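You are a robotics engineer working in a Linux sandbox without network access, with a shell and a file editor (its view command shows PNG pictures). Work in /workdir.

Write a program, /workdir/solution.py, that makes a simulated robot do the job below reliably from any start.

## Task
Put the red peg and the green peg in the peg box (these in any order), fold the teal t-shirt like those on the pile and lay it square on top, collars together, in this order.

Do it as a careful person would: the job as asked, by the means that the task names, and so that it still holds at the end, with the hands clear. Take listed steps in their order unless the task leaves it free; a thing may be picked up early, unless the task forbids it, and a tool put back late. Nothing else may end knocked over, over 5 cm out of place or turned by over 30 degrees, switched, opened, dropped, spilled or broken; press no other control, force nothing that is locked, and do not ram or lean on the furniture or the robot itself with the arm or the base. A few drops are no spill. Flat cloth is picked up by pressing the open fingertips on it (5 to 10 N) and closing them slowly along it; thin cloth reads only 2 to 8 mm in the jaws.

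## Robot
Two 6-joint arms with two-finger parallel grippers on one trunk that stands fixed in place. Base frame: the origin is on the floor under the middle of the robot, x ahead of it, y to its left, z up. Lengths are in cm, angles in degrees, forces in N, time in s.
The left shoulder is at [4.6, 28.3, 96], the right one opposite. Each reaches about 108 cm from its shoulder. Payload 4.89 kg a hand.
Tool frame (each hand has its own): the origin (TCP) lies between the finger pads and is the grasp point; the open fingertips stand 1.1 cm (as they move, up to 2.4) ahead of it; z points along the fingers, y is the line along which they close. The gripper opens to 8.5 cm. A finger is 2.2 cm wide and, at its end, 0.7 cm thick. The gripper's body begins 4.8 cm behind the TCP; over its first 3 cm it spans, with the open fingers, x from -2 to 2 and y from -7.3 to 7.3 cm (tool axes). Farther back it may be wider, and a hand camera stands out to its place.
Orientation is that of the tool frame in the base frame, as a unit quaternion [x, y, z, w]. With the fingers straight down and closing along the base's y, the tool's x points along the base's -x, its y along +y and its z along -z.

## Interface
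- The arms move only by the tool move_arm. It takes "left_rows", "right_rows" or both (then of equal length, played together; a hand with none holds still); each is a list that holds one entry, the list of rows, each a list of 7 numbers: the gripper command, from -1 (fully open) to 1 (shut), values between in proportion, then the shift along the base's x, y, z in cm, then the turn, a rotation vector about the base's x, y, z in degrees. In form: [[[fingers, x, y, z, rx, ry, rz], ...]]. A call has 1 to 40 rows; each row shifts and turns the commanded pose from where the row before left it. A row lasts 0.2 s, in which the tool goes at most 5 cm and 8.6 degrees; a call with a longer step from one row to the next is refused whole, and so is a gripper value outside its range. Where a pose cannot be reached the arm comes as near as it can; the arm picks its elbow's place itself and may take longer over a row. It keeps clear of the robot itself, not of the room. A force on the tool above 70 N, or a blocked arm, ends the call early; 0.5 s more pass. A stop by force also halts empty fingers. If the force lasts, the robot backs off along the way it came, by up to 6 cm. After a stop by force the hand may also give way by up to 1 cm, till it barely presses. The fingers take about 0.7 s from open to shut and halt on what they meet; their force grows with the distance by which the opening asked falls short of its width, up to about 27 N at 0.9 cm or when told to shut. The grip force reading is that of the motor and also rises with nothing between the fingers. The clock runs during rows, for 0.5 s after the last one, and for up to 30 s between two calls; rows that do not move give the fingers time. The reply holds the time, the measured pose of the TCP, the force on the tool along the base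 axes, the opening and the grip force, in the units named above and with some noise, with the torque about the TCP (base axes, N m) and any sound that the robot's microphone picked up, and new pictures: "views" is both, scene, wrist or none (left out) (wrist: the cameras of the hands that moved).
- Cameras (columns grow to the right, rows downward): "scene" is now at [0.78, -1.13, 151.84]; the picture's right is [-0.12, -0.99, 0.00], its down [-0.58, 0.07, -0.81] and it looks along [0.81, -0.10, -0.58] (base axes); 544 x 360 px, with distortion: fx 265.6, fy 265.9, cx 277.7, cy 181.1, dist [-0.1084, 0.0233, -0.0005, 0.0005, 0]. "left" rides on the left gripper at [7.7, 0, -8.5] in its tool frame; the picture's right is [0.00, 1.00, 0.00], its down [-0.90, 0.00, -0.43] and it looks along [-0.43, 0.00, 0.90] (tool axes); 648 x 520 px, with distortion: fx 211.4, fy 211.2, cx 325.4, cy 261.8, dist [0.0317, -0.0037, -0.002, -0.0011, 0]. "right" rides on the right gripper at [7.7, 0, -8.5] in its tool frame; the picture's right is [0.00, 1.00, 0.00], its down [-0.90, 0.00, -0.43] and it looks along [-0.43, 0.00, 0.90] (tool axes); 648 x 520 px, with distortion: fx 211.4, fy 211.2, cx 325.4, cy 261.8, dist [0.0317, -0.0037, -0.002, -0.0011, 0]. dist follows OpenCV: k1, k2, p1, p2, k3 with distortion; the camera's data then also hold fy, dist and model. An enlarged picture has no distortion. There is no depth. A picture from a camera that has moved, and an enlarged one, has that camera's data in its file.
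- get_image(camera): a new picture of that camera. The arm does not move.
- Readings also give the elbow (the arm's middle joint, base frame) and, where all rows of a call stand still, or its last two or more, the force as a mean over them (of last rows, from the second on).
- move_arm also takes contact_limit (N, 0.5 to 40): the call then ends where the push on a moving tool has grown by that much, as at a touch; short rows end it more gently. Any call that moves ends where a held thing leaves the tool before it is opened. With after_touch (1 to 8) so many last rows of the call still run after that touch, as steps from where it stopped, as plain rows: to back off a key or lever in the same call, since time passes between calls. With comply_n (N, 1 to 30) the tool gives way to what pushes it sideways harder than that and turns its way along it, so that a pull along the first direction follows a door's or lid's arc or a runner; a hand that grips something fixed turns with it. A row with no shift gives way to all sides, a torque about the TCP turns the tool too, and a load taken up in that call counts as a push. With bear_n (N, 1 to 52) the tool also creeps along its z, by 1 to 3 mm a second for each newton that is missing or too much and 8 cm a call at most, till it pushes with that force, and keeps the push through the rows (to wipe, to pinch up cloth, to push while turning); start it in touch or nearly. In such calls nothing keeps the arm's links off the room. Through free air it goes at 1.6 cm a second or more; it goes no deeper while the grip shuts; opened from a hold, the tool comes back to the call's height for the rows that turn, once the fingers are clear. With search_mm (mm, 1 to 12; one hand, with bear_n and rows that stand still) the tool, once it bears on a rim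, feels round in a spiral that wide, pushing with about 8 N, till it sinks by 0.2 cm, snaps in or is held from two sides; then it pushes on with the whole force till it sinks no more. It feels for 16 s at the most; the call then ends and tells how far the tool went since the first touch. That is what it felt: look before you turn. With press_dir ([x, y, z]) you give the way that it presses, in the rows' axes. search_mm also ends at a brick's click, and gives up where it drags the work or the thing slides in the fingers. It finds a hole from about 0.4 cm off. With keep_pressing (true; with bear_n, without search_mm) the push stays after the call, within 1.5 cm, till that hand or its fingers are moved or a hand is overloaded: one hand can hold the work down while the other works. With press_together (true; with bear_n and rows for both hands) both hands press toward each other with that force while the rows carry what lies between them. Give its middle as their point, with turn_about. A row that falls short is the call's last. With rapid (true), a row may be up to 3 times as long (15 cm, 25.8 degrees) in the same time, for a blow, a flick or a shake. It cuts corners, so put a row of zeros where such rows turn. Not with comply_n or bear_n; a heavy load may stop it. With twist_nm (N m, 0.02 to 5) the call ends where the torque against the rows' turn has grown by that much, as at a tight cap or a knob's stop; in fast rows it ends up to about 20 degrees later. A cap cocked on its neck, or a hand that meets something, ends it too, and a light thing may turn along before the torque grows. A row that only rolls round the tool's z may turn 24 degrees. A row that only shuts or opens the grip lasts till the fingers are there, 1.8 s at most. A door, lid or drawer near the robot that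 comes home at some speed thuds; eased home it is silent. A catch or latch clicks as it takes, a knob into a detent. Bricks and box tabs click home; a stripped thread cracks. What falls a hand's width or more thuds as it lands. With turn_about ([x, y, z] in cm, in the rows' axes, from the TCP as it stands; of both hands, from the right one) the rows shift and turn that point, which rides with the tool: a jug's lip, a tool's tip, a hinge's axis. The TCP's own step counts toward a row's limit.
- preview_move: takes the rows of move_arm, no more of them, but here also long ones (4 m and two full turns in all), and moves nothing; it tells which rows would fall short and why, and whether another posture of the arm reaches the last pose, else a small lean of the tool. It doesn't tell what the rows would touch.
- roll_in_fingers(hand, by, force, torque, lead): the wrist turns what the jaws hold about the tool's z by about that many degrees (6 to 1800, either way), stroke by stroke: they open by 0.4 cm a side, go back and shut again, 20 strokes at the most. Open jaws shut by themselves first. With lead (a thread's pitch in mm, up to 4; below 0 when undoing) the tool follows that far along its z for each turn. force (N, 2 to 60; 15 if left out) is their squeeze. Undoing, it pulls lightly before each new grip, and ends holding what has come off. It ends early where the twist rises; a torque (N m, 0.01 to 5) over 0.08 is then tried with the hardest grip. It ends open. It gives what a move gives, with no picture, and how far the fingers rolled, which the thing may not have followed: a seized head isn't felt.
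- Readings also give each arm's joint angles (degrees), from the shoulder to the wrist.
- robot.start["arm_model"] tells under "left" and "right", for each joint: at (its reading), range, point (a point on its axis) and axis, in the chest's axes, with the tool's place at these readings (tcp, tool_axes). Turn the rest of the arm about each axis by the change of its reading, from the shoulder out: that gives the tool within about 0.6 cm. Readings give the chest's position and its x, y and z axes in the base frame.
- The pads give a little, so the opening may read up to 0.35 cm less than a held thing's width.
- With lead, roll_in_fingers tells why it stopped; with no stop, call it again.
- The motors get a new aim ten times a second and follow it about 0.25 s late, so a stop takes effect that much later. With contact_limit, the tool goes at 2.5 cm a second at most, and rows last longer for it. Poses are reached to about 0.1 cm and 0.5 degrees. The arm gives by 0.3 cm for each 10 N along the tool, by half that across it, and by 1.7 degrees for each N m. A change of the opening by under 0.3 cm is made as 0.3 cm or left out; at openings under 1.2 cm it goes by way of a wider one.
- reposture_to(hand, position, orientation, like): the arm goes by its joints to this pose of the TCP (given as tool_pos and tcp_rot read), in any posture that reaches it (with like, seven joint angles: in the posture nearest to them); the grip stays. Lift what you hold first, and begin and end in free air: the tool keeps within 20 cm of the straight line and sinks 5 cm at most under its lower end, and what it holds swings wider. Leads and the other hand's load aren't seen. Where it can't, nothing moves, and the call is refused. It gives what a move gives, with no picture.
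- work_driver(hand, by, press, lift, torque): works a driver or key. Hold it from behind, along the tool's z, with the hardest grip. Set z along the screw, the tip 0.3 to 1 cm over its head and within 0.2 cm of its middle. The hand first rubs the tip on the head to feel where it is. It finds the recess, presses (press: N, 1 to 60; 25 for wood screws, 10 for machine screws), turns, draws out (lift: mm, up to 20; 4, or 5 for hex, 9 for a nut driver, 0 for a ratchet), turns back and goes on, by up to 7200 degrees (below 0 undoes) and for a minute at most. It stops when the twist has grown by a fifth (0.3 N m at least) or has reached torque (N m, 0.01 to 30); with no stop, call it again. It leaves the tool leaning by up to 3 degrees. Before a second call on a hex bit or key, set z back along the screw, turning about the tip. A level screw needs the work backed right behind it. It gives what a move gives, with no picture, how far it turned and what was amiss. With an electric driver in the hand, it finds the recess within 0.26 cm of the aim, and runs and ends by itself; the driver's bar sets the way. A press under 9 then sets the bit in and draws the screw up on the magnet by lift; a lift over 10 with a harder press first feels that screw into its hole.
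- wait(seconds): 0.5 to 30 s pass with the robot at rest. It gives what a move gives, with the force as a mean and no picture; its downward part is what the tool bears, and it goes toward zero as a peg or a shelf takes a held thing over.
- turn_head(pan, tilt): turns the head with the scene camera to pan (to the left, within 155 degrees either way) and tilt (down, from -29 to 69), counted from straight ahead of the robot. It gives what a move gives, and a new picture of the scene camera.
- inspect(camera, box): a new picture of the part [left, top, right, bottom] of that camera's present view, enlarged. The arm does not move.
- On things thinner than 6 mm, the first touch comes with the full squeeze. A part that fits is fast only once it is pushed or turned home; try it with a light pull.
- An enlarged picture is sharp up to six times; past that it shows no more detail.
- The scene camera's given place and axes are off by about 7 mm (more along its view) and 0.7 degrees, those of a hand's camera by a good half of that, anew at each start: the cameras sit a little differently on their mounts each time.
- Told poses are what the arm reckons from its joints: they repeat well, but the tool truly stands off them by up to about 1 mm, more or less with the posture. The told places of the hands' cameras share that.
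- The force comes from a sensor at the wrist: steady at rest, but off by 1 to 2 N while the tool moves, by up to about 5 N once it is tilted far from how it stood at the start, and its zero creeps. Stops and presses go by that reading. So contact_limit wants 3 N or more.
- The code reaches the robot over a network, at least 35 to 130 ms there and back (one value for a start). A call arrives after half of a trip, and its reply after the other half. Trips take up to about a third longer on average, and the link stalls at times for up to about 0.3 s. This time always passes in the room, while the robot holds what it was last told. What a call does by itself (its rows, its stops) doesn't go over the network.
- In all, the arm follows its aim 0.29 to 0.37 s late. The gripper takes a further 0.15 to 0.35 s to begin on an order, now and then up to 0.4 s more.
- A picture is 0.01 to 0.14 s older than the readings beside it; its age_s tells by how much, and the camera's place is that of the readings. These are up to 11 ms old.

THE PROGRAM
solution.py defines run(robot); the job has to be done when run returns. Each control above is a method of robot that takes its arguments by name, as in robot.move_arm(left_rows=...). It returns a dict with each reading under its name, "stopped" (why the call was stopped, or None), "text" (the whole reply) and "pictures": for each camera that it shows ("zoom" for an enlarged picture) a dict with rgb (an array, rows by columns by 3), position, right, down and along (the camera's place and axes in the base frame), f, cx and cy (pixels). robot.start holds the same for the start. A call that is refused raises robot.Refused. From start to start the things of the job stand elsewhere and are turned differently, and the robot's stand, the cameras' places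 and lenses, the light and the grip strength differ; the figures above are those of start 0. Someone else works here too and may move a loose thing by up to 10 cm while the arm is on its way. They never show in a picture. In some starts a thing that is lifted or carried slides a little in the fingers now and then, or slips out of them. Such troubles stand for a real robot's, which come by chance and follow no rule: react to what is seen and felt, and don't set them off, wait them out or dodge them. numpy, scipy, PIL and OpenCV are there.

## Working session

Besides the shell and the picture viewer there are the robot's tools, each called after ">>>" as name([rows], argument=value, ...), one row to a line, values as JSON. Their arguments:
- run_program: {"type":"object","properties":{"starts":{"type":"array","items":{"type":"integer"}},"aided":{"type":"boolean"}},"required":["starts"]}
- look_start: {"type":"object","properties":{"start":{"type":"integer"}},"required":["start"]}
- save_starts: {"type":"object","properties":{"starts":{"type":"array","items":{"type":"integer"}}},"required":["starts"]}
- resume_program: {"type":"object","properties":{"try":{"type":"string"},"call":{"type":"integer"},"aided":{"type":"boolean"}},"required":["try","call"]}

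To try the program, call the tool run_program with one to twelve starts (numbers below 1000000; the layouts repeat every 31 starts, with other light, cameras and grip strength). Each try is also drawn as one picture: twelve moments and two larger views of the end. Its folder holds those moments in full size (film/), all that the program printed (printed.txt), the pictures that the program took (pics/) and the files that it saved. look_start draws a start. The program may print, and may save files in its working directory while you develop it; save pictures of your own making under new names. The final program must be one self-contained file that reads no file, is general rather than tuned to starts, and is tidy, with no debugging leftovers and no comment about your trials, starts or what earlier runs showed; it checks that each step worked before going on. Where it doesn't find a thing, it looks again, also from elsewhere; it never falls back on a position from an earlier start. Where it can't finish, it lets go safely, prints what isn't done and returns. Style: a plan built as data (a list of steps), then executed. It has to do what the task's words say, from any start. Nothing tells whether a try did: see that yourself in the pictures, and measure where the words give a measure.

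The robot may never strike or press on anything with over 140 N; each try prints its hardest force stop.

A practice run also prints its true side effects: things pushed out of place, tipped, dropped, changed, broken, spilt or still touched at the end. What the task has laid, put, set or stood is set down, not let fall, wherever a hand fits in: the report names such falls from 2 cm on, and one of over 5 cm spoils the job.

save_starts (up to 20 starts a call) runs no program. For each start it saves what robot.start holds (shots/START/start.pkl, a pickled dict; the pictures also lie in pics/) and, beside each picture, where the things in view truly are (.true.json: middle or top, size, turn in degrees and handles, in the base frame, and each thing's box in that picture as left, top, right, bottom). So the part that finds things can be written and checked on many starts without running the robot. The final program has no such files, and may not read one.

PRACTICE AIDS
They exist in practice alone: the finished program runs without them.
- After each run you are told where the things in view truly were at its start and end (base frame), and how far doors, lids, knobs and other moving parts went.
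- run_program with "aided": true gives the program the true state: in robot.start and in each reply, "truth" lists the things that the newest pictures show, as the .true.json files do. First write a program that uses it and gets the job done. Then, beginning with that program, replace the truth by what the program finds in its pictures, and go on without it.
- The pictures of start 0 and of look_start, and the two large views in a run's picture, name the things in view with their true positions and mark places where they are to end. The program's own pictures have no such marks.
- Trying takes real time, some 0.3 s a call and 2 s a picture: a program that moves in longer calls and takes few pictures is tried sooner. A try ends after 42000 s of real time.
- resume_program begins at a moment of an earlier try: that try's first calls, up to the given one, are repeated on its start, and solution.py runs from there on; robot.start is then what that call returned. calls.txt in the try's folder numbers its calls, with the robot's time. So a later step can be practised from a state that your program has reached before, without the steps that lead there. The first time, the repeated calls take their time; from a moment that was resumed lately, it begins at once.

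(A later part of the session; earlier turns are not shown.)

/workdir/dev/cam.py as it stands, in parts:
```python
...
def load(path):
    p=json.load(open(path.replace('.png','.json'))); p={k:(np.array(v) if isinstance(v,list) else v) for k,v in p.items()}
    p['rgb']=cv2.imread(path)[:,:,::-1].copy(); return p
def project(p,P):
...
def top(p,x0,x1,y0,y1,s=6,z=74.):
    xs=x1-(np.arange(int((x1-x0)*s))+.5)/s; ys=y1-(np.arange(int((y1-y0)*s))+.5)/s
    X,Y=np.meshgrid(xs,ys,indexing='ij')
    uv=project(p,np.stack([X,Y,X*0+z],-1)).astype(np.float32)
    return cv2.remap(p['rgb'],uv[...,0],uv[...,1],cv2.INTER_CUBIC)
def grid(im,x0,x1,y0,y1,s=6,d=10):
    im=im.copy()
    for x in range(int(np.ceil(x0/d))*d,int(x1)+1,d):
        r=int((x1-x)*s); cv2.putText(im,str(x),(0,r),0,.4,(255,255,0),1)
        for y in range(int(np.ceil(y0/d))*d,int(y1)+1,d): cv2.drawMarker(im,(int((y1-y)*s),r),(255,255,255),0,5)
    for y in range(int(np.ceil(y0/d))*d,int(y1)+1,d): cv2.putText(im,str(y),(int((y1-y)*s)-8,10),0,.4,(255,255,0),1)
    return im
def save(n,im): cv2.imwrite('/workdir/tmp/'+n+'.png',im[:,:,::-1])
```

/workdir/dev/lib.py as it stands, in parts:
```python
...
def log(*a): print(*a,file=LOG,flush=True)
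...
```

>>> run_program(starts=[4,35,66,97,128,159], aided=true)

```text
start 4: the program ran to its end; ended at 65 s after 27 calls; force stops 0; side effects: eid tee is still touched; picture: runs/008_start4/film.png
truly, at the start (base frame, cm): red peg middle [73.6, 16.5, 74.8], turned 45.0 degrees; eid pegs top [85.4, 28.5, 74.4], turned -108.0 degrees; green peg middle [71.9, -25.4, 74.8], turned -42.0 degrees; teal t-shirt middle [81.5, -3.8, 76.6], its own corners (two of the hem, then the upper outer ends) [[76.0, -6.1, 74.6], [78.5, -1.5, 74.2], [82.4, -7.2, 74.1], [81.3, 10.8, 74.7]], the middle of its top edge [85.4, 0.0, 74.2], 20% lying open; folded t-shirt middle [78.7, -43.7, 79.2], turned -87.0 degrees; folded t-shirt middle [80.0, -43.5, 77.1], turned -86.0 degrees; folded t-shirt middle [79.3, -43.2, 75.0], turned -89.0 degrees; peg box middle [85.4, 28.5, 75.7], turned -108.0 degrees
truly, at the end (base frame, cm): red peg middle [86.2, 30.3, 75.2], turned -19.0 degrees; eid pegs top [85.5, 28.4, 74.4], turned -108.0 degrees; green peg middle [85.0, 26.5, 75.2], turned -17.0 degrees; teal t-shirt middle [56.4, -46.4, 88.0], its own corners (two of the hem, then the upper outer ends) [[55.7, -42.2, 63.8], [48.7, -44.4, 82.4], [53.6, -51.8, 106.6], [65.3, -34.2, 74.1]], the middle of its top edge [52.9, -51.3, 86.5], 11% lying open; folded t-shirt middle [78.7, -43.7, 79.2], turned -87.0 degrees; folded t-shirt middle [80.0, -43.5, 77.1], turned -86.0 degrees; folded t-shirt middle [79.3, -43.2, 75.0], turned -89.0 degrees
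variant 0

start 35: the program ran to its end; ended at 74 s after 27 calls; force stops 0; side effects: none; picture: runs/008_start35/film.png
truly, at the start (base frame, cm): red peg middle [73.6, 16.5, 74.8], turned 45.0 degrees; eid pegs top [85.4, 28.5, 74.4], turned -108.0 degrees; green peg middle [71.9, -25.4, 74.8], turned -42.0 degrees; teal t-shirt middle [81.5, -3.8, 76.6], its own corners (two of the hem, then the upper outer ends) [[76.0, -6.1, 74.6], [78.5, -1.5, 74.2], [82.4, -7.2, 74.1], [81.3, 10.8, 74.7]], the middle of its top edge [85.4, 0.0, 74.2], 20% lying open; folded t-shirt middle [78.7, -43.7, 79.2], turned -87.0 degrees; folded t-shirt middle [80.0, -43.5, 77.1], turned -86.0 degrees; folded t-shirt middle [79.3, -43.2, 75.0], turned -89.0 degrees
truly, at the end (base frame, cm): red peg middle [85.9, 30.5, 75.2], turned -20.0 degrees; eid pegs top [85.5, 28.5, 74.4], turned -108.0 degrees; green peg middle [85.0, 26.6, 75.2], turned -18.0 degrees; teal t-shirt middle [68.7, -4.3, 74.5], its own corners (two of the hem, then the upper outer ends) [[88.3, 6.1, 74.1], [85.5, -25.3, 74.2], [59.5, -27.5, 74.4], [62.3, 22.6, 74.8]], the middle of its top edge [70.4, -2.8, 74.6], 66% lying open; folded t-shirt middle [78.7, -43.7, 79.2], turned -87.0 degrees; folded t-shirt middle [80.0, -43.5, 77.1], turned -86.0 degrees; folded t-shirt middle [79.3, -43.2, 75.0], turned -89.0 degrees
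variant 1

start 66: the program ran to its end; ended at 68 s after 25 calls; force stops 0; side effects: eid pile was pushed out of place; picture: runs/008_start66/film.png
truly, at the start (base frame, cm): red peg middle [73.6, 16.5, 74.8], turned 45.0 degrees; eid pegs top [85.4, 28.5, 74.4], turned -108.0 degrees; green peg middle [71.9, -25.4, 74.8], turned -42.0 degrees; teal t-shirt middle [81.5, -3.8, 76.6], its own corners (two of the hem, then the upper outer ends) [[76.0, -6.1, 74.6], [78.5, -1.5, 74.2], [82.4, -7.2, 74.1], [81.3, 10.8, 74.7]], the middle of its top edge [85.4, 0.0, 74.2], 20% lying open; folded t-shirt middle [78.7, -43.7, 79.2], turned -87.0 degrees; folded t-shirt middle [80.0, -43.5, 77.1], turned -86.0 degrees; folded t-shirt middle [79.3, -43.2, 75.0], turned -89.0 degrees; peg box middle [85.4, 28.5, 75.7], turned -108.0 degrees
truly, at the end (base frame, cm): red peg middle [85.9, 30.2, 75.2], turned -22.0 degrees; eid pegs top [85.5, 28.4, 74.4], turned -108.0 degrees; green peg middle [85.0, 26.6, 75.2], turned -18.0 degrees; teal t-shirt middle [93.7, 0.4, 74.6], its own corners (two of the hem, then the upper outer ends) [[82.5, -5.0, 75.7], [102.0, -25.4, 74.7], [75.6, -15.1, 74.8], [102.0, 28.7, 74.6]], the middle of its top edge [80.8, 12.6, 74.2], 57% lying open; folded t-shirt middle [78.6, -43.4, 75.0], turned -88.0 degrees; folded t-shirt middle [82.4, -43.5, 77.2], turned -86.0 degrees
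variant 2

start 97: the program ran to its end; ended at 110 s after 33 calls; force stops 0; side effects: none; picture: runs/008_start97/film.png
truly, at the start (base frame, cm): red peg middle [73.6, 16.5, 74.8], turned 45.0 degrees; eid pegs top [85.4, 28.5, 74.4], turned -108.0 degrees; green peg middle [71.9, -25.4, 74.8], turned -42.0 degrees; teal t-shirt middle [81.5, -3.8, 76.6], its own corners (two of the hem, then the upper outer ends) [[76.0, -6.1, 74.6], [78.5, -1.5, 74.2], [82.4, -7.2, 74.1], [81.3, 10.8, 74.7]], the middle of its top edge [85.4, 0.0, 74.2], 20% lying open; folded t-shirt middle [78.7, -43.7, 79.2], turned -87.0 degrees; folded t-shirt middle [80.0, -43.5, 77.1], turned -86.0 degrees; folded t-shirt middle [79.3, -43.2, 75.0], turned -89.0 degrees
truly, at the end (base frame, cm): red peg middle [86.2, 30.4, 75.2], turned -18.0 degrees; eid pegs top [85.6, 28.4, 74.4], turned -108.0 degrees; green peg middle [85.0, 26.6, 75.2], turned -17.0 degrees; teal t-shirt middle [94.7, 6.8, 75.5], its own corners (two of the hem, then the upper outer ends) [[99.0, 12.7, 77.7], [101.3, -21.0, 74.4], [102.4, 12.4, 74.1], [78.7, 22.9, 74.9]], the middle of its top edge [87.9, 20.5, 74.8], 37% lying open; folded t-shirt middle [78.7, -43.7, 79.2], turned -87.0 degrees; folded t-shirt middle [80.0, -43.5, 77.1], turned -86.0 degrees; folded t-shirt middle [79.3, -43.2, 75.0], turned -89.0 degrees
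variant 3

start 128: the program ran to its end; ended at 64 s after 26 calls; force stops 0; side effects: none; picture: runs/008_start128/film.png
truly, at the start (base frame, cm): red peg middle [73.6, 16.5, 74.8], turned 45.0 degrees; eid pegs top [85.4, 28.5, 74.4], turned -108.0 degrees; green peg middle [71.9, -25.4, 74.8], turned -42.0 degrees; teal t-shirt middle [81.5, -3.8, 76.6], its own corners (two of the hem, then the upper outer ends) [[76.0, -6.1, 74.6], [78.5, -1.5, 74.2], [82.4, -7.2, 74.1], [81.3, 10.8, 74.7]], the middle of its top edge [85.4, 0.0, 74.2], 20% lying open; folded t-shirt middle [78.7, -43.7, 79.2], turned -87.0 degrees; folded t-shirt middle [80.0, -43.5, 77.1], turned -86.0 degrees; folded t-shirt middle [79.3, -43.2, 75.0], turned -89.0 degrees; peg box middle [85.4, 28.5, 75.7], turned -108.0 degrees
truly, at the end (base frame, cm): red peg middle [85.9, 30.5, 75.2], turned -18.0 degrees; eid pegs top [85.5, 28.5, 74.4], turned -108.0 degrees; green peg middle [85.1, 26.6, 75.2], turned -18.0 degrees; teal t-shirt middle [94.4, -14.6, 74.9], its own corners (two of the hem, then the upper outer ends) [[75.4, 4.4, 75.1], [72.9, -30.9, 74.7], [103.2, -32.2, 74.7], [99.3, 8.3, 75.4]], the middle of its top edge [94.6, -11.0, 74.2], 59% lying open; folded t-shirt middle [78.7, -43.7, 79.2], turned -87.0 degrees; folded t-shirt middle [80.0, -43.5, 77.1], turned -86.0 degrees; folded t-shirt middle [79.3, -43.2, 75.0], turned -89.0 degrees
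variant 4

start 159: the program ran to its end; ended at 97 s after 33 calls; force stops 0; side effects: none; picture: runs/008_start159/film.png
truly, at the start (base frame, cm): red peg middle [73.6, 16.5, 74.8], turned 45.0 degrees; eid pegs top [85.4, 28.5, 74.4], turned -108.0 degrees; green peg middle [71.9, -25.4, 74.8], turned -42.0 degrees; teal t-shirt middle [81.5, -3.8, 76.6], its own corners (two of the hem, then the upper outer ends) [[76.0, -6.1, 74.6], [78.5, -1.4, 74.2], [82.4, -7.2, 74.1], [81.3, 10.8, 74.7]], the middle of its top edge [85.4, 0.0, 74.2], 20% lying open; peg box middle [85.4, 28.5, 75.7], turned -108.0 degrees
truly, at the end (base frame, cm): red peg middle [86.1, 30.4, 75.2], turned -18.0 degrees; eid pegs top [85.4, 28.5, 74.4], turned -108.0 degrees; green peg middle [67.5, -23.7, 74.8], turned -19.0 degrees; teal t-shirt middle [75.0, -2.5, 74.9], its own corners (two of the hem, then the upper outer ends) [[64.6, 11.8, 75.4], [62.3, -21.2, 75.0], [82.6, -14.1, 74.1], [86.8, 10.5, 74.1]], the middle of its top edge [70.9, -0.6, 74.2], 52% lying open; folded t-shirt middle [78.7, -43.7, 79.2], turned -87.0 degrees; folded t-shirt middle [80.0, -43.4, 77.1], turned -86.0 degrees; folded t-shirt middle [79.3, -43.1, 75.0], turned -88.0 degrees
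variant 5
```

```bash
cd /workdir; cat > dev/lg.py <<'EOF'
import sys,re
for d in sys.argv[1:]:
    print('==',d)
    for l in open(f'/workdir/runs/{d}/log.txt'):
        l=re.sub(r"'centre': \[.*?\], |'top_z': [\d.]+, |'own_corners': |'lies_open': |'neck': ",'',l.rstrip()); l=re.sub(r'(\d\.\d)\d+(?=[,\]])',r'\1',l).replace(', ',',').replace('stopped in row','ST')
        print(l[:190])
EOF
python3 dev/lg.py 008_start35 | tail -n +6; python3 - <<'EOF'
import pickle,cv2,numpy as np
rows=[]
for n in ('h1','hang','end'):
    r=[]
    for s in (4,35,66,97,128,159):
        im=pickle.load(open(f'runs/008_start{s}/{n}.pkl','rb'))['rgb']; r.append(cv2.resize(im,(int(330*im.shape[1]/im.shape[0]),330),interpolation=cv2.INTER_AREA))
        w=r[-1].shape[1]; r[-1]=r[-1][:,(w-340)//2:(w-340)//2+340] if w>340 else cv2.resize(r[-1],(340,330))
    rows.append(np.hstack(r))
cv2.imwrite('tmp/a.png',np.vstack(rows)[:,:,::-1])
EOF
```

```text
above n=4 t=19.6 real=77 | l [81.3,9.6,79.1] F[0.2,-0.1,0.2] o4.01 g0.1 | r [54.9,-50.0,105.0] F[0.8,-0.2,0.6] o3.95 g0.1
touch n=4 t=21.8 real=152 | l [81.3,9.6,76.6] F[-0.3,0.9,1.9] o4.01 g0.0 | r [54.9,-50.0,105.0] F[0.6,-0.1,1.0] o3.95 g0.1 ST 4 (left hand): the force on the tool changed by as much as was a
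close n=7 t=30.2 real=470 | l [81.3,9.6,76.8] F[-0.5,-0.8,3.0] o0.25 g26.1 | r [54.9,-50.0,105.0] F[0.7,-0.2,0.6] o3.95 g0.0
lift n=20 t=34.9 real=631 | l [52.0,18.6,134.5] F[-0.3,0.0,-1.1] o0.25 g25.8 | r [41.7,-6.6,87.6] F[0.6,-2.2,-1.9] o8.07 g0.1
   OFF left [ 49.  20. 139.] ['right hand out of reach,approached as far as the arm can: row 14 (row 14: joint 4 at its end (1 is at the shoulder); short by 3.2 cm and 6.0 degrees)']
   OFF right [39.  2. 84.] ['right hand out of reach,approached as far as the arm can: row 14 (row 14: joint 4 at its end (1 is at the shoulder); short by 3.2 cm and 6.0 degrees)']
   h1 {[[51.5,17.7,92.8],[50.9,21.4,76.0],[58.9,10.8,81.7],[51.9,18.8,132.4]],0.1,[55.8,22.1,106.3]}
   m0 {[[50.4,18.2,92.8],[49.0,21.4,76.0],[57.7,11.3,81.5],[51.9,18.8,132.4]],0.1,[55.2,22.5,106.3]}
turn -72.88584952988187 -47.6
turn n=14 t=37.7 real=719 | l [51.9,18.6,134.5] F[0.0,0.0,-0.8] o0.25 g25.9 | r [42.2,-6.3,87.4] F[0.3,-1.8,-2.4] o8.51 g0.0
   OFF right [47.37562415 -3.4447368  81.5       ] ['right hand out of reach,approached as far as the arm can: row 1 (row 1: joint 4 at its end (1 is at the shoulder); short by 0.5 cm and 1.
   m1 {[[50.6,18.5,92.8],[49.9,23.1,76.1],[55.9,10.7,81.5],[51.9,18.9,132.4]],0.1,[56.2,22.0,106.4]}
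pre n=2 t=38.8 real=753 | l [51.9,18.7,134.5] F[-0.4,0.4,-1.2] o0.25 g25.7 | r [43.0,-5.5,87.0] F[-0.6,-2.4,-2.6] o8.51 g0.1
   OFF right [47.86992989 -0.76812862 83.5       ] ['right hand out of reach,approached as far as the arm can: row 1 (row 1: joint 4 at its end (1 is at the shoulder); short by 3.2 cm and 7.
   m2 {[[50.6,18.8,92.8],[50.6,23.4,76.1],[55.1,10.4,81.5],[51.9,18.9,132.4]],0.1,[56.5,21.6,106.4]}
grab n=11 t=52.3 real=1170 | l [51.9,18.6,134.5] F[-0.4,0.3,-1.3] o0.25 g25.9 | r [55.3,11.1,83.7] F[0.0,-1.9,-2.8] o0.32 g9.5
   m3 {[[50.7,18.6,92.7],[49.3,23.0,76.0],[56.5,12.7,81.5],[51.9,18.8,132.4]],0.1,[56.1,22.3,106.4]}
spread n=13 t=55.9 real=1315 | l [46.8,20.3,121.9] F[-0.8,-1.5,-0.8] o0.25 g26.0 | r [46.9,-30.2,121.9] F[-0.3,1.0,-0.7] o0.32 g9.1
taut n=2 t=57.8 real=1401 | l [46.8,22.1,122.0] F[0.1,-5.1,0.3] o0.25 g26.5 | r [46.9,-32.0,121.9] F[0.3,3.9,-0.1] o0.32 g9.3 ST 2 (right hand): the force on the tool changed by as much as w
L 54.19013378835671
ease n=11 t=60.7 real=1511 | l [46.9,21.6,122.0] F[-0.2,-3.3,-0.4] o0.25 g25.7 | r [47.0,-31.6,122.0] F[0.7,3.5,-0.4] o0.32 g9.0
   hang {[[46.9,5.2,88.7],[45.9,-26.2,92.1],[47.1,-33.3,119.5],[47.0,21.7,119.9]],0.1,[48.2,-5.7,112.6]}
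fling n=15 t=64.7 real=1644 | l [61.9,21.5,77.9] F[0.1,-3.5,0.2] o0.25 g26.1 | r [61.9,-31.6,78.0] F[1.2,3.2,0.0] o0.32 g9.3
free n=7 t=67.6 real=1698 | l [59.9,21.6,87.9] F[-0.2,-0.1,-0.3] o4.05 g0.1 | r [59.9,-31.6,88.0] F[0.6,-0.4,0.3] o4.01 g0.0
away n=3 t=69.0 real=1703 | l [54.9,45.0,109.9] F[-0.3,0.6,0.0] o4.05 g0.1 | r [54.9,-50.0,109.9] F[-0.5,-0.4,-0.4] o4.01 g0.0
   end {[[88.3,6.1,74.1],[85.5,-25.3,74.2],[59.5,-27.5,74.4],[62.3,22.6,74.8]],0.6,[70.4,-2.8,74.6]}
idle 1710.4905610084534
idle 1715.7583348751068
idle 1720.134390115738
```

View /workdir/tmp/a.png

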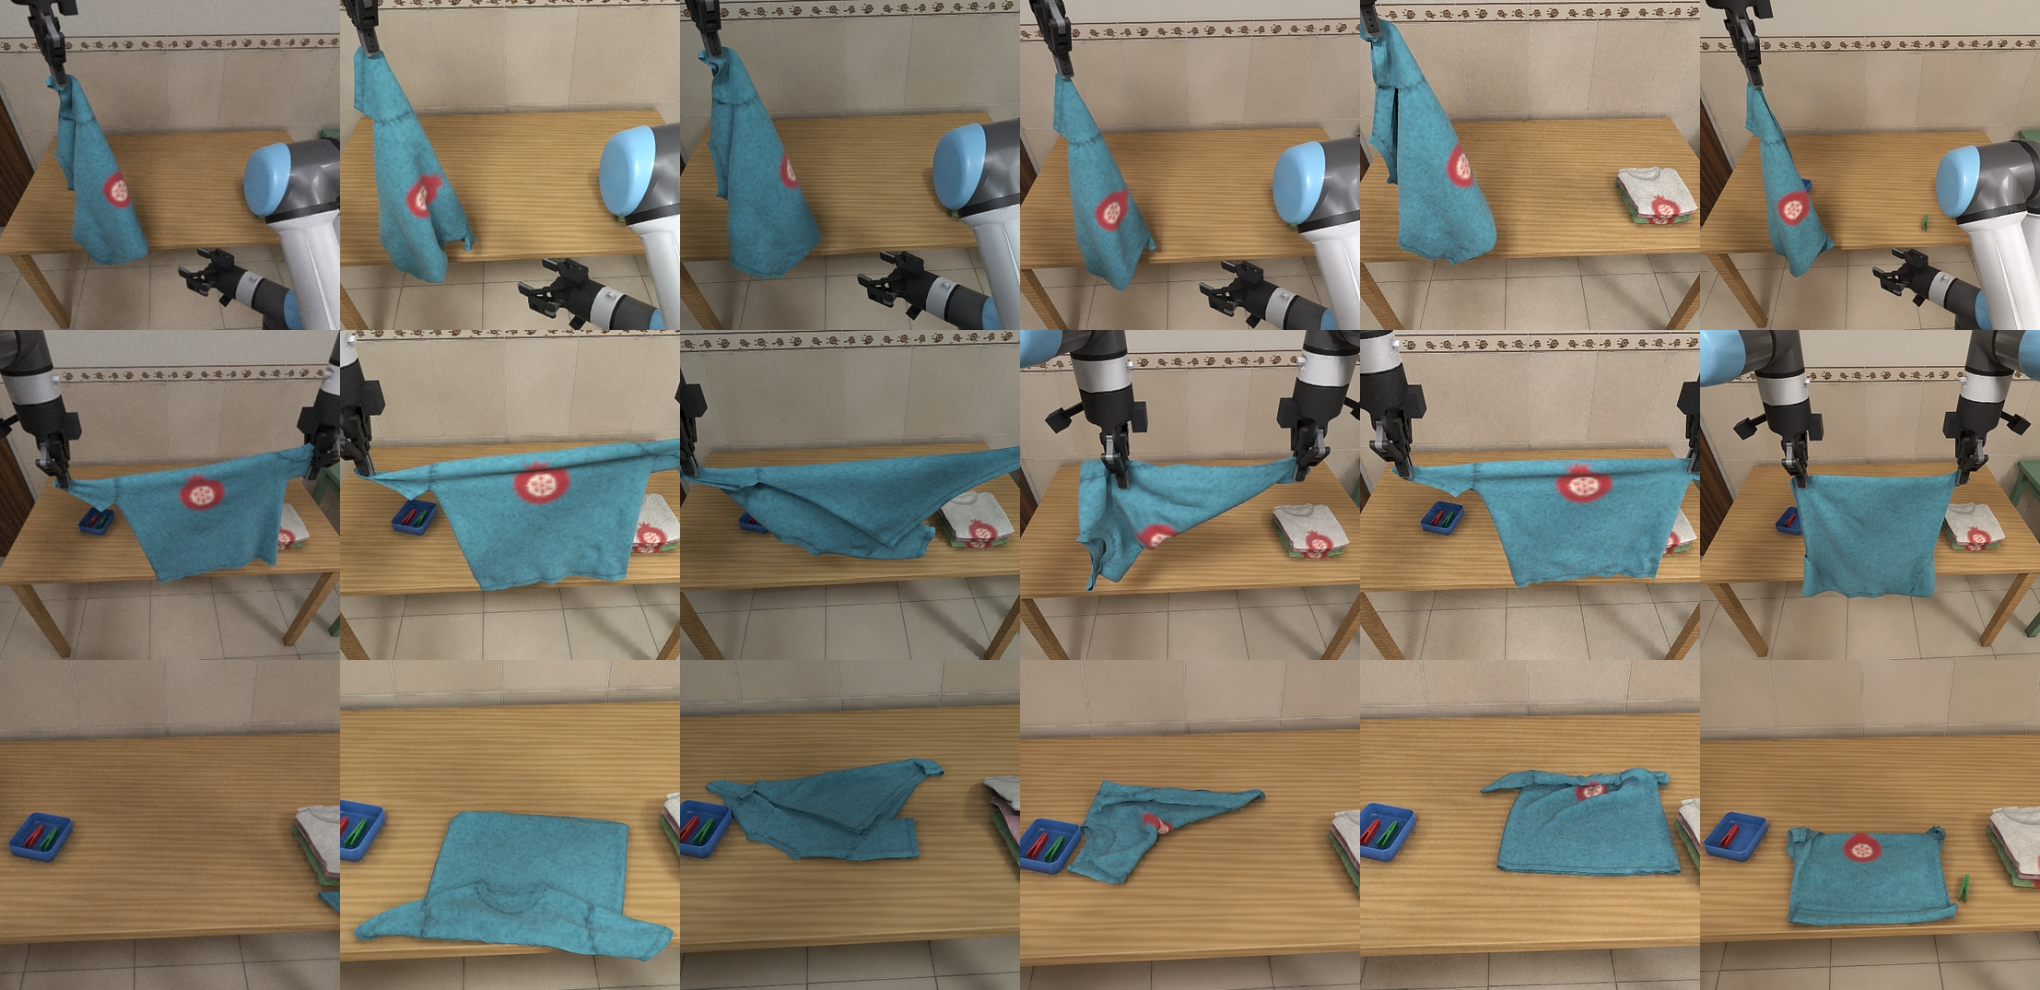

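```bash
cd /workdir/dev; python3 -c "
from cam import *
L=lambda s,n:pickle.load(open(f'../runs/008_start{s}/{n}.pkl','rb'))
B=(52,108,-38,38)
ims=[grid(top(L(s,n),*B,8,74.5),*B,8) for s,n in ((35,'end'),(66,'end'),(128,'d'))]
B=(45,135,-45,70)
p=load('../runs/006_start29/pics/002_scene.png'); ims.append(cv2.resize(grid(top(p,*B,5,80),*B,5),(608,448)))
save('a',np.vstack([np.hstack(ims[:2]),np.hstack(ims[2:])]))
"; python3 lg.py 008_start66 008_start159 | grep -E "touch|close|^L|hang|peg"
```

```text
peg n=27 t=9.8 real=35 | l [85.9,30.4,88.3] F[-0.2,0.1,-1.0] o3.20 g0.1 | r [54.9,-49.9,104.9] F[-0.9,0.4,0.2] o4.04 g0.1
peg n=32 t=17.9 real=67 | l [84.7,26.6,88.3] F[-0.1,0.7,-0.1] o3.20 g0.0 | r [55.0,-49.9,104.9] F[-0.1,0.4,0.0] o4.04 g0.1
touch n=4 t=22.2 real=119 | l [81.3,8.5,76.5] F[-0.3,0.2,1.4] o2.92 g0.6 | r [54.9,-49.9,104.9] F[-0.2,0.2,-0.2] o4.04 g0.0 ST 4 (left hand): the force on the tool changed by as much as was 
close n=7 t=25.4 real=241 | l [81.2,8.5,76.5] F[-0.5,0.3,2.5] o0.36 g23.6 | r [54.9,-49.9,104.9] F[-0.2,0.3,0.2] o4.04 g0.0
taut n=2 t=51.0 real=1109 | l [47.0,25.4,121.9] F[-0.1,-3.7,-0.2] o0.36 g24.5 | r [46.9,-35.5,121.9] F[-0.4,3.7,-0.3] o0.32 g4.4 ST 2 (left hand): the force on the tool changed by as much as
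L 61.03002375880252
   hang {[[45.4,-9.2,100.3],[47.4,-36.7,120.8],[49.8,-16.9,92.0],[47.0,27.4,120.6]],0.1,[47.5,9.4,100.0]}
peg n=27 t=9.9 real=35 | l [85.9,30.4,88.3] F[0.0,0.4,0.1] o3.19 g0.0 | r [54.9,-49.9,105.0] F[0.5,-0.1,-0.4] o4.03 g0.1
peg n=32 t=18.3 real=65 | l [84.8,26.6,88.3] F[-0.1,-0.6,0.1] o3.19 g0.0 | r [54.9,-49.9,105.0] F[0.4,0.4,0.0] o4.03 g0.0
touch n=4 t=22.1 real=133 | l [81.3,10.0,76.6] F[0.4,0.4,2.5] o2.88 g0.5 | r [54.9,-50.0,105.0] F[-0.4,0.1,0.0] o4.03 g0.0 ST 4 (left hand): the force on the tool changed by as much as was a
close n=7 t=25.3 real=261 | l [81.3,10.1,76.6] F[0.3,-1.0,2.1] o0.19 g35.9 | r [54.9,-50.0,105.0] F[0.0,0.1,-0.3] o4.03 g0.0
taut n=2 t=82.0 real=1863 | l [46.9,12.0,121.9] F[-0.2,-3.5,-0.3] o0.36 g36.0 | r [46.8,-21.8,121.9] F[-0.1,3.7,-0.3] o0.24 g36.1 ST 2 (right hand): the force on the tool changed by as much 
L 33.89014901118023
   hang {[[48.3,12.6,117.0],[46.9,-23.4,120.5],[48.1,-19.7,86.1],[48.4,15.7,86.5]],0.1,[45.6,-0.5,79.2]}
```

View /workdir/tmp/a.png

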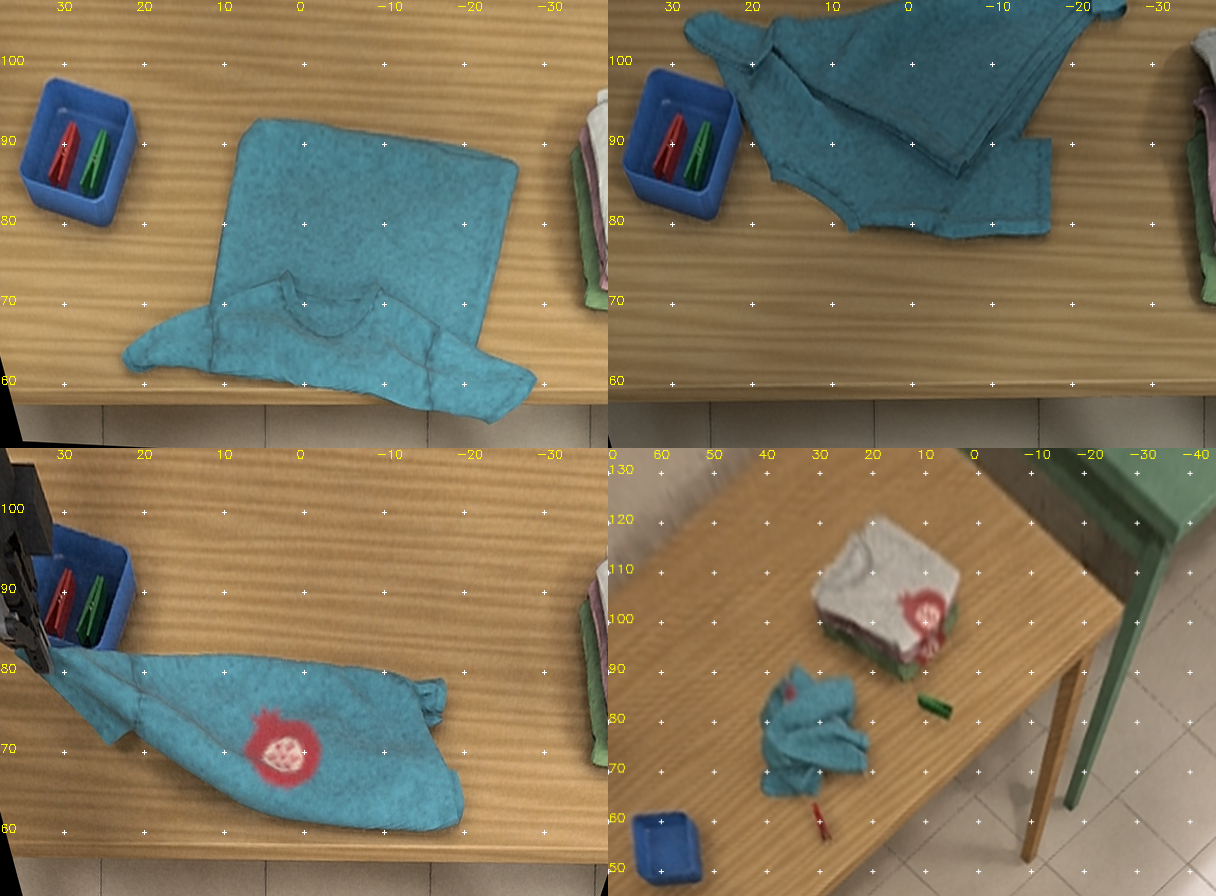

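```bash
cd /workdir/dev; python3 -c "
from cam import *
L=lambda s,n:pickle.load(open(f'../runs/008_start{s}/{n}.pkl','rb'))
ims=[]
for s,n in ((66,'m2'),(97,'m2'),(4,'m2'),(66,'m3'),(97,'n2'),(159,'m2')):
    p=L(s,n); im=p['rgb'].copy()
    t=[t for t in p['truth'] if 'teal' in t['name']][0]
    for i,c in enumerate(t['own_corners']):
        u=project(p,c).astype(int); cv2.putText(im,'HHSS'[i],(int(u[0]),int(u[1])),0,.7,(255,255,0),2); cv2.circle(im,(int(u[0]),int(u[1])),3,(255,0,0),-1)
    ims.append(cv2.resize(im,(486,390),interpolation=cv2.INTER_AREA))
save('a',np.vstack([np.hstack(ims[:3]),np.hstack(ims[3:])]))
"; python3 lg.py 008_start4 | tail -12|cut -c1-150;  python3 lg.py 008_start66 008_start97 008_start159| grep -E " h1| n0|grab"|cut -c1-150
```

```text
spread n=13 t=46.5 real=1050 | l [47.0,18.6,122.0] F[0.1,-1.1,0.0] o0.32 g40.5 | r [46.9,-28.6,122.0] F[0.1,1.9,0.0] o0.20 g42.7
taut n=2 t=48.3 real=1128 | l [46.9,20.5,121.9] F[0.1,-3.6,0.3] o0.32 g40.7 | r [47.0,-30.4,121.9] F[-0.2,4.7,-0.7] o0.20 g43.3 ST 2 (right hand): the
L 51.01014212879632
ease n=12 t=51.5 real=1415 | l [47.0,19.9,122.0] F[-0.2,-0.6,-0.2] o0.32 g39.6 | r [47.0,-30.1,122.1] F[-0.1,0.0,-0.3] o0.20 g42.7
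   hang {[[46.6,2.9,87.1],[44.8,-28.8,95.4],[47.1,-32.6,122.2],[47.0,22.3,120.9]],0.1,[47.1,-5.3,112.3]}
lay n=18 t=55.9 real=1723 | l [100.0,19.9,78.0] F[0.2,-1.4,-0.4] o0.32 g39.9 | r [99.9,-30.0,78.1] F[-2.2,0.4,-0.5] o0.24 g42.5
free n=7 t=58.6 real=1792 | l [98.1,20.0,87.9] F[0.1,-0.1,-0.6] o4.00 g0.1 | r [98.0,-30.0,88.1] F[-2.1,0.8,-1.2] o4.04 g0.3
away n=5 t=60.5 real=1838 | l [55.1,44.9,110.0] F[0.2,0.1,0.5] o4.00 g0.1 | r [54.9,-50.0,110.1] F[-0.3,0.3,-0.7] o4.04 g0.0
   end {[[42.0,-51.4,66.0],[48.2,-53.1,83.4],[54.5,-51.9,106.7],[65.6,-33.7,74.1]],0.1,[53.9,-52.7,86.9]}
idle 1868.4363079071045
idle 1894.1621735095978
idle 1922.1993925571442
   h1 {[[52.3,16.7,94.9],[46.7,17.3,79.3],[55.3,17.1,84.3],[50.8,20.8,133.2]],0.1,[50.9,25.0,110.2]}
grab n=11 t=44.4 real=874 | l [51.9,18.6,134.5] F[-0.2,0.2,-0.3] o0.36 g23.7 | r [51.4,15.4,81.1] F[0.7,0.3,-3.4] o0.32 g3.6
   h1 {[[50.6,20.9,91.8],[51.2,22.4,74.7],[59.9,14.7,80.1],[51.9,18.9,132.0]],0.1,[54.5,21.4,104.0]}
grab n=13 t=61.8 real=1336 | l [51.9,18.7,134.5] F[0.2,0.2,-0.5] o0.23 g4.6 | r [49.2,23.7,76.8] F[1.7,-0.5,-1.1] o0.23 g33.8
   n0 {[[52.8,-15.0,108.1],[47.9,-22.1,138.3],[57.7,-21.5,107.4],[51.1,-24.1,86.1]],0.1,[47.9,-11.3,94.6]}
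grab n=10 t=87.9 real=2024 | l [46.5,-14.8,110.0] F[-2.2,1.1,5.2] o0.67 g21.8 | r [48.8,-19.9,138.9] F[0.0,0.9,-0.8] o0.23 g33.6
   h1 {[[57.2,17.2,92.6],[50.9,22.5,75.5],[51.0,17.3,79.9],[52.1,18.6,132.2]],0.1,[54.9,16.2,104.2]}
grab n=12 t=45.7 real=775 | l [52.0,18.6,134.5] F[-0.2,-0.4,-0.1] o0.19 g35.5 | r [51.8,21.6,77.6] F[0.4,-0.3,0.9] o0.24 g35.6
   n0 {[[52.3,-22.8,106.6],[47.8,-21.6,137.4],[52.0,-19.2,103.6],[50.8,-22.8,84.0]],0.1,[50.9,-10.4,92.9]}
grab n=9 t=76.4 real=1728 | l [50.9,-16.9,108.6] F[1.8,3.0,-2.5] o0.67 g5.0 | r [48.9,-20.0,138.9] F[0.4,0.0,-1.0] o0.24 g35.6
```

View /workdir/tmp/a.png

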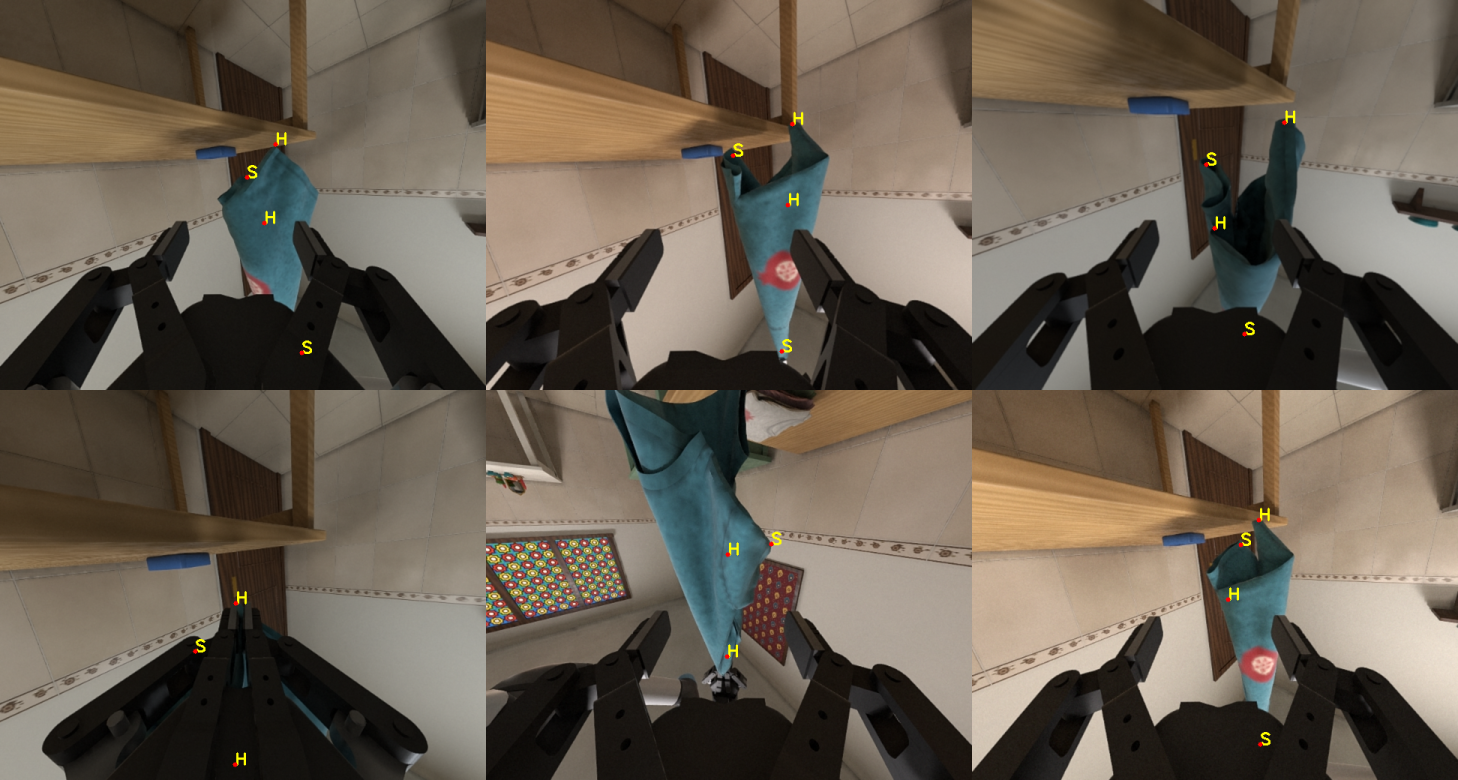

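```bash
cd /workdir
cd dev; cat > chain.py <<'EOF'
import numpy as np
def sim(rows,L=41,drag=0.0,tau=0.1,mu=0.8,N=14,extra=1.0):
    # rows: (B,T,2) absolute waypoints, one per 0.2 s; z above table
    rows=np.asarray(rows,float); B,T,_=rows.shape; dt=0.004; l=L/N
    X=rows[:,:1].copy()+np.stack([np.zeros(N+1),-l*np.arange(N+1)],-1)[None]; V=X*0
    f1=rows[:,0].copy(); f2=f1.copy(); w=np.ones(N+1); w[0]=0; land=np.full(B,np.nan); far=X[:,-1,0].copy()
    for k in range(int((T*0.2+extra)/dt)):
        t=min(k*dt/0.2,T-1-1e-6); i=int(t); c=rows[:,i]+(rows[:,i+1]-rows[:,i])*(t-i)
        f1+=(c-f1)*dt/tau; f2+=(f1-f2)*dt/tau
        tg=np.gradient(X,axis=1); tg/=np.linalg.norm(tg,axis=2,keepdims=True)+1e-9; n=np.stack([-tg[...,1],tg[...,0]],-1)
        vn=(V*n).sum(-1,keepdims=True); V=V-dt*drag*np.abs(vn)*vn*n-dt*0.3*V; V[...,1]-=981*dt
        P=X+V*dt; P[:,0]=f2
        for it in range(12):
            for o in (0,1):
                a=np.arange(o,N,2); d=P[:,a+1]-P[:,a]; q=np.linalg.norm(d,axis=2,keepdims=True); e=d*(1-l/q)/(w[a]+w[a+1])[None,:,None]
                P[:,a]+=e*w[a][None,:,None]; P[:,a+1]-=e*w[a+1][None,:,None]
            if it==0: pen=np.zeros(P.shape[:2])
            p=np.maximum(-P[...,1],0)*(P[...,0]>0); p[:,0]=0; P[...,1]+=p
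            dx=P[...,0]-X[...,0]; P[...,0]-=np.clip(dx,-mu*p,mu*p)
        V=(P-X)/dt; X=P
        m=np.isnan(land)&(X[:,-1,1]<0.05)&(X[:,-1,0]>0); land[m]=X[m,-1,0]
    return X,land
if __name__=='__main__':
    np.set_printoptions(precision=0,suppress=True,linewidth=200)
    def mk(keys):
        r=[np.array(keys[0],float)]
        for *p,n in keys[1:]:
            a=r[-1]; r+=[a+(np.array(p)-a)*(i+1)/n for i in range(n)]
        return np.array(r+[r[-1]]*(16-len(r)))
    S={'v5':[(-10,46),(-17,50,2),(23,40,3),(31,24,2),(23,10,3),(5,2,4)],
       'A':[(-12,46),(28,46,3),(28,32,1),(24,18,1),(16,8,1)],
       'B':[(-12,46),(28,46,3),(22,33,1),(16,20,1),(10,8,1)],
       'C':[(-14,44),(14,44,2),(27,39,1),(27,25,1),(22,12,1),(16,6,1)],
       'D':[(-2,45),(26,45,2),(28,31,1),(24,17,1),(16,8,1)],
       'E':[(16,45),(-12,45,2),(30,45,3),(28,31,1),(24,17,1),(16,8,1)],
       'F':[(4,45),(-24,45,2),(18,45,3),(17,31,1),(14,17,1),(10,8,1)],
       'G':[(-24,45),(18,45,3),(17,31,1),(14,17,1),(10,8,1)],
       'H':[(16,45),(-12,45,2),(16,45,2),(28,38,1),(28,24,1),(22,11,1),(16,8,1)],
       'I':[(28,45),(-14,45,3),(28,45,3),(28,31,1),(24,17,1),(16,8,1)],}
    for drag in (0,0.02):
      for tau in (0.06,0.12):
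        X,land=sim([mk(k) for k in S.values()],drag=drag,tau=tau)
        print(drag,tau,{k:(int(np.nan_to_num(a)),int(x[-1,0]),int(x[:,0].max())) for k,x,a in zip(S,X,land)})
EOF
time python3 chain.py
```

```text
0 0.06 {'v5': (16, 27, 36), 'A': (46, 45, 48), 'B': (47, 43, 43), 'C': (17, 28, 40), 'D': (19, 26, 38), 'E': (55, 51, 51), 'F': (46, 44, 44), 'G': (36, 37, 40), 'H': (10, 28, 40), 'I': (57, 51, 51)}
0 0.12 {'v5': (12, 27, 36), 'A': (35, 38, 43), 'B': (46, 42, 42), 'C': (13, 24, 36), 'D': (16, 23, 35), 'E': (25, 50, 50), 'F': (13, 42, 42), 'G': (22, 27, 33), 'H': (8, 28, 40), 'I': (56, 50, 50)}
0.02 0.06 {'v5': (11, 15, 30), 'A': (28, 31, 40), 'B': (29, 31, 37), 'C': (14, 18, 35), 'D': (16, 19, 33), 'E': (24, 28, 40), 'F': (12, 18, 30), 'G': (16, 19, 30), 'H': (10, 16, 34), 'I': (26, 29, 40)}
0.02 0.12 {'v5': (9, 16, 30), 'A': (23, 26, 37), 'B': (24, 27, 33), 'C': (10, 16, 33), 'D': (14, 17, 32), 'E': (18, 26, 37), 'F': (6, 14, 25), 'G': (10, 14, 26), 'H': (7, 15, 33), 'I': (19, 25, 37)}
real	0m4.619s
user	0m4.646s
sys	0m0.035s
```

```bash
cd /workdir/dev; cat > opt.py <<'EOF'
from chain import *
import sys
np.set_printoptions(precision=0,suppress=True,linewidth=200)
rng=np.random.default_rng(0); T=12; L=41
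def build(p):
    B=len(p); d=p[:,2:].reshape(B,T,2); d=d*np.minimum(1,14.8/np.linalg.norm(d,axis=2,keepdims=True))
    r=np.zeros((B,T+1,2)); r[:,0]=np.clip(p[:,:2],[-60,L+3],[0,62])
    for i in range(T):
        z=np.clip(r[:,i,1]+d[:,i,1],3,62); r[:,i+1,1]=z; r[:,i+1,0]=np.clip(r[:,i,0]+d[:,i,0],-60,-0.004*np.maximum(z-25,0)**2*1.5)
    return r
OFF=np.array([100.,0])
mu=np.r_[-20,50,np.array([[-10,2],[-14,0],[-10,0],[14,0],[14,0],[14,0],[12,-3],[0,-14],[-4,-14],[-8,-10],[-10,-6],[-10,-3]]).ravel()].astype(float); sd=np.ones_like(mu)*5
drags=[float(x) for x in sys.argv[1:]]
for it in range(28):
    p=mu+sd*rng.normal(size=(160,len(mu))); p[0]=mu; r=build(p)+OFF; sc=0
    for dg,tau in zip(drags,(0.07,0.12)):
        X,_=sim(r,drag=dg,tau=tau,extra=0.6,N=10); sc=sc+X[:,-1,0]-100-0.3*np.maximum(X[:,0,1]-15,0)-3*X[:,-1,1]
    e=np.argsort(-sc)[:16]; mu=p[e].mean(0); sd=0.6*sd+0.4*(p[e].std(0)+0.5)
r=build(mu[None]); print(r[0].T)
for dg in (0.01,0.02,0.03):
  for tau in (0.06,0.12):
    X,land=sim(r+OFF,drag=dg,tau=tau); print(dg,tau,land-100,X[0,-1]-OFF,X[0,:,0].max()-100)
EOF
time python3 opt.py 0.02 0.02
```

```text
[[ -8. -12. -27. -41. -27. -14.  -0.  -3.  -0.  -0.  -9.  -2.  -0.]
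 [ 44.  47.  45.  40.  45.  38.  34.  46.  32.  17.   6.   3.  10.]]
0.01 0.06 [-23.] [28.  0.] 28.348558945857775
0.01 0.12 [-25.] [24.  0.] 23.530031819265403
0.02 0.06 [-24.] [26.  0.] 26.070074951381756
0.02 0.12 [-25.] [20.  0.] 19.814955655664733
0.03 0.06 [-24.] [23.  0.] 22.893571375006758
0.03 0.12 [-24.] [10.  0.] 12.71002979856145
real	1m53.808s
user	1m53.797s
sys	0m0.004s
```

```bash
cd /workdir/dev; cat > opt.py <<'EOF'
from chain import *
import sys
np.set_printoptions(precision=0,suppress=True,linewidth=200)
rng=np.random.default_rng(int(sys.argv[1])); T=11; L=41; clear=float(sys.argv[2])
def build(p):
    B=len(p); d=p[:,2:].reshape(B,T,2); d=d*np.minimum(1,14.5/np.linalg.norm(d,axis=2,keepdims=True))
    r=np.zeros((B,T+1,2)); r[:,0]=np.clip(p[:,:2],[-48,L+3],[-3,56])
    for i in range(T):
        z=np.clip(r[:,i,1]+d[:,i,1],clear if i<7 else 5,56); r[:,i+1,1]=z; r[:,i+1,0]=np.clip(r[:,i,0]+d[:,i,0],-48,-0.008*np.maximum(z-25,0)**2)
    return r
OFF=np.array([100.,0])
mu=np.r_[-10,45,np.array([[-8,2],[-14,0],[-14,0],[14,0],[14,0],[14,0],[3,10],[0,-14],[0,-14],[-2,-12],[-6,-6]]).ravel()].astype(float); sd=np.ones_like(mu)*4
for it in range(30):
    p=mu+sd*rng.normal(size=(128,len(mu))); p[0]=mu; r=build(p)+OFF; sc=[]
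    for dg,tau in ((0.015,0.07),(0.028,0.11)):
        X,land=sim(r,drag=dg,tau=tau,extra=0.5,N=10); sc.append(X[:,-1,0]-100-0.5*np.maximum(X[:,0,1]-8,0)-3*X[:,-1,1]-0.1*np.maximum(100-np.nan_to_num(land),0))
    sc=0.3*sc[0]+0.7*sc[1]
    e=np.argsort(-sc)[:14]; mu=p[e].mean(0); sd=0.6*sd+0.4*(p[e].std(0)+0.5)
r=build(mu[None]); print(r[0].T)
for dg in (0.01,0.02,0.03):
  for tau in (0.06,0.12):
    X,land=sim(r+OFF,drag=dg,tau=tau); print(dg,tau,land-100,X[0,-1]-OFF,round(X[0,:,0].max()-100))
EOF
python3 opt.py 0 42 > o1.txt & python3 opt.py 1 36 > o2.txt; wait; cat o1.txt o2.txt
```

```text
[[-12. -10. -24. -39. -27. -14.  -2.  -4.  -1.  -0.  -0.  -0.]
 [ 44.  43.  42.  42.  51.  45.  42.  48.  34.  20.  14.   5.]]
0.01 0.06 [28.] [26.  0.] 26
0.01 0.12 [22.] [21.  0.] 21
0.02 0.06 [23.] [23.  0.] 23
0.02 0.12 [17.] [17.  0.] 17
0.03 0.06 [19.] [19.  0.] 19
0.03 0.12 [12.] [12.  0.] 12
[[ -3.  -8. -22. -36. -26. -14.  -1.  -4.  -1.  -0.  -1.  -0.]
 [ 44.  36.  36.  36.  46.  37.  36.  48.  34.  20.   5.   5.]]
0.01 0.06 [-3.] [27.  0.] 27
0.01 0.12 [-3.] [22.  0.] 22
0.02 0.06 [-3.] [25.  0.] 25
0.02 0.12 [-3.] [18.  0.] 18
0.03 0.06 [-3.] [21.  0.] 21
0.03 0.12 [-3.] [14.  0.] 14
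```

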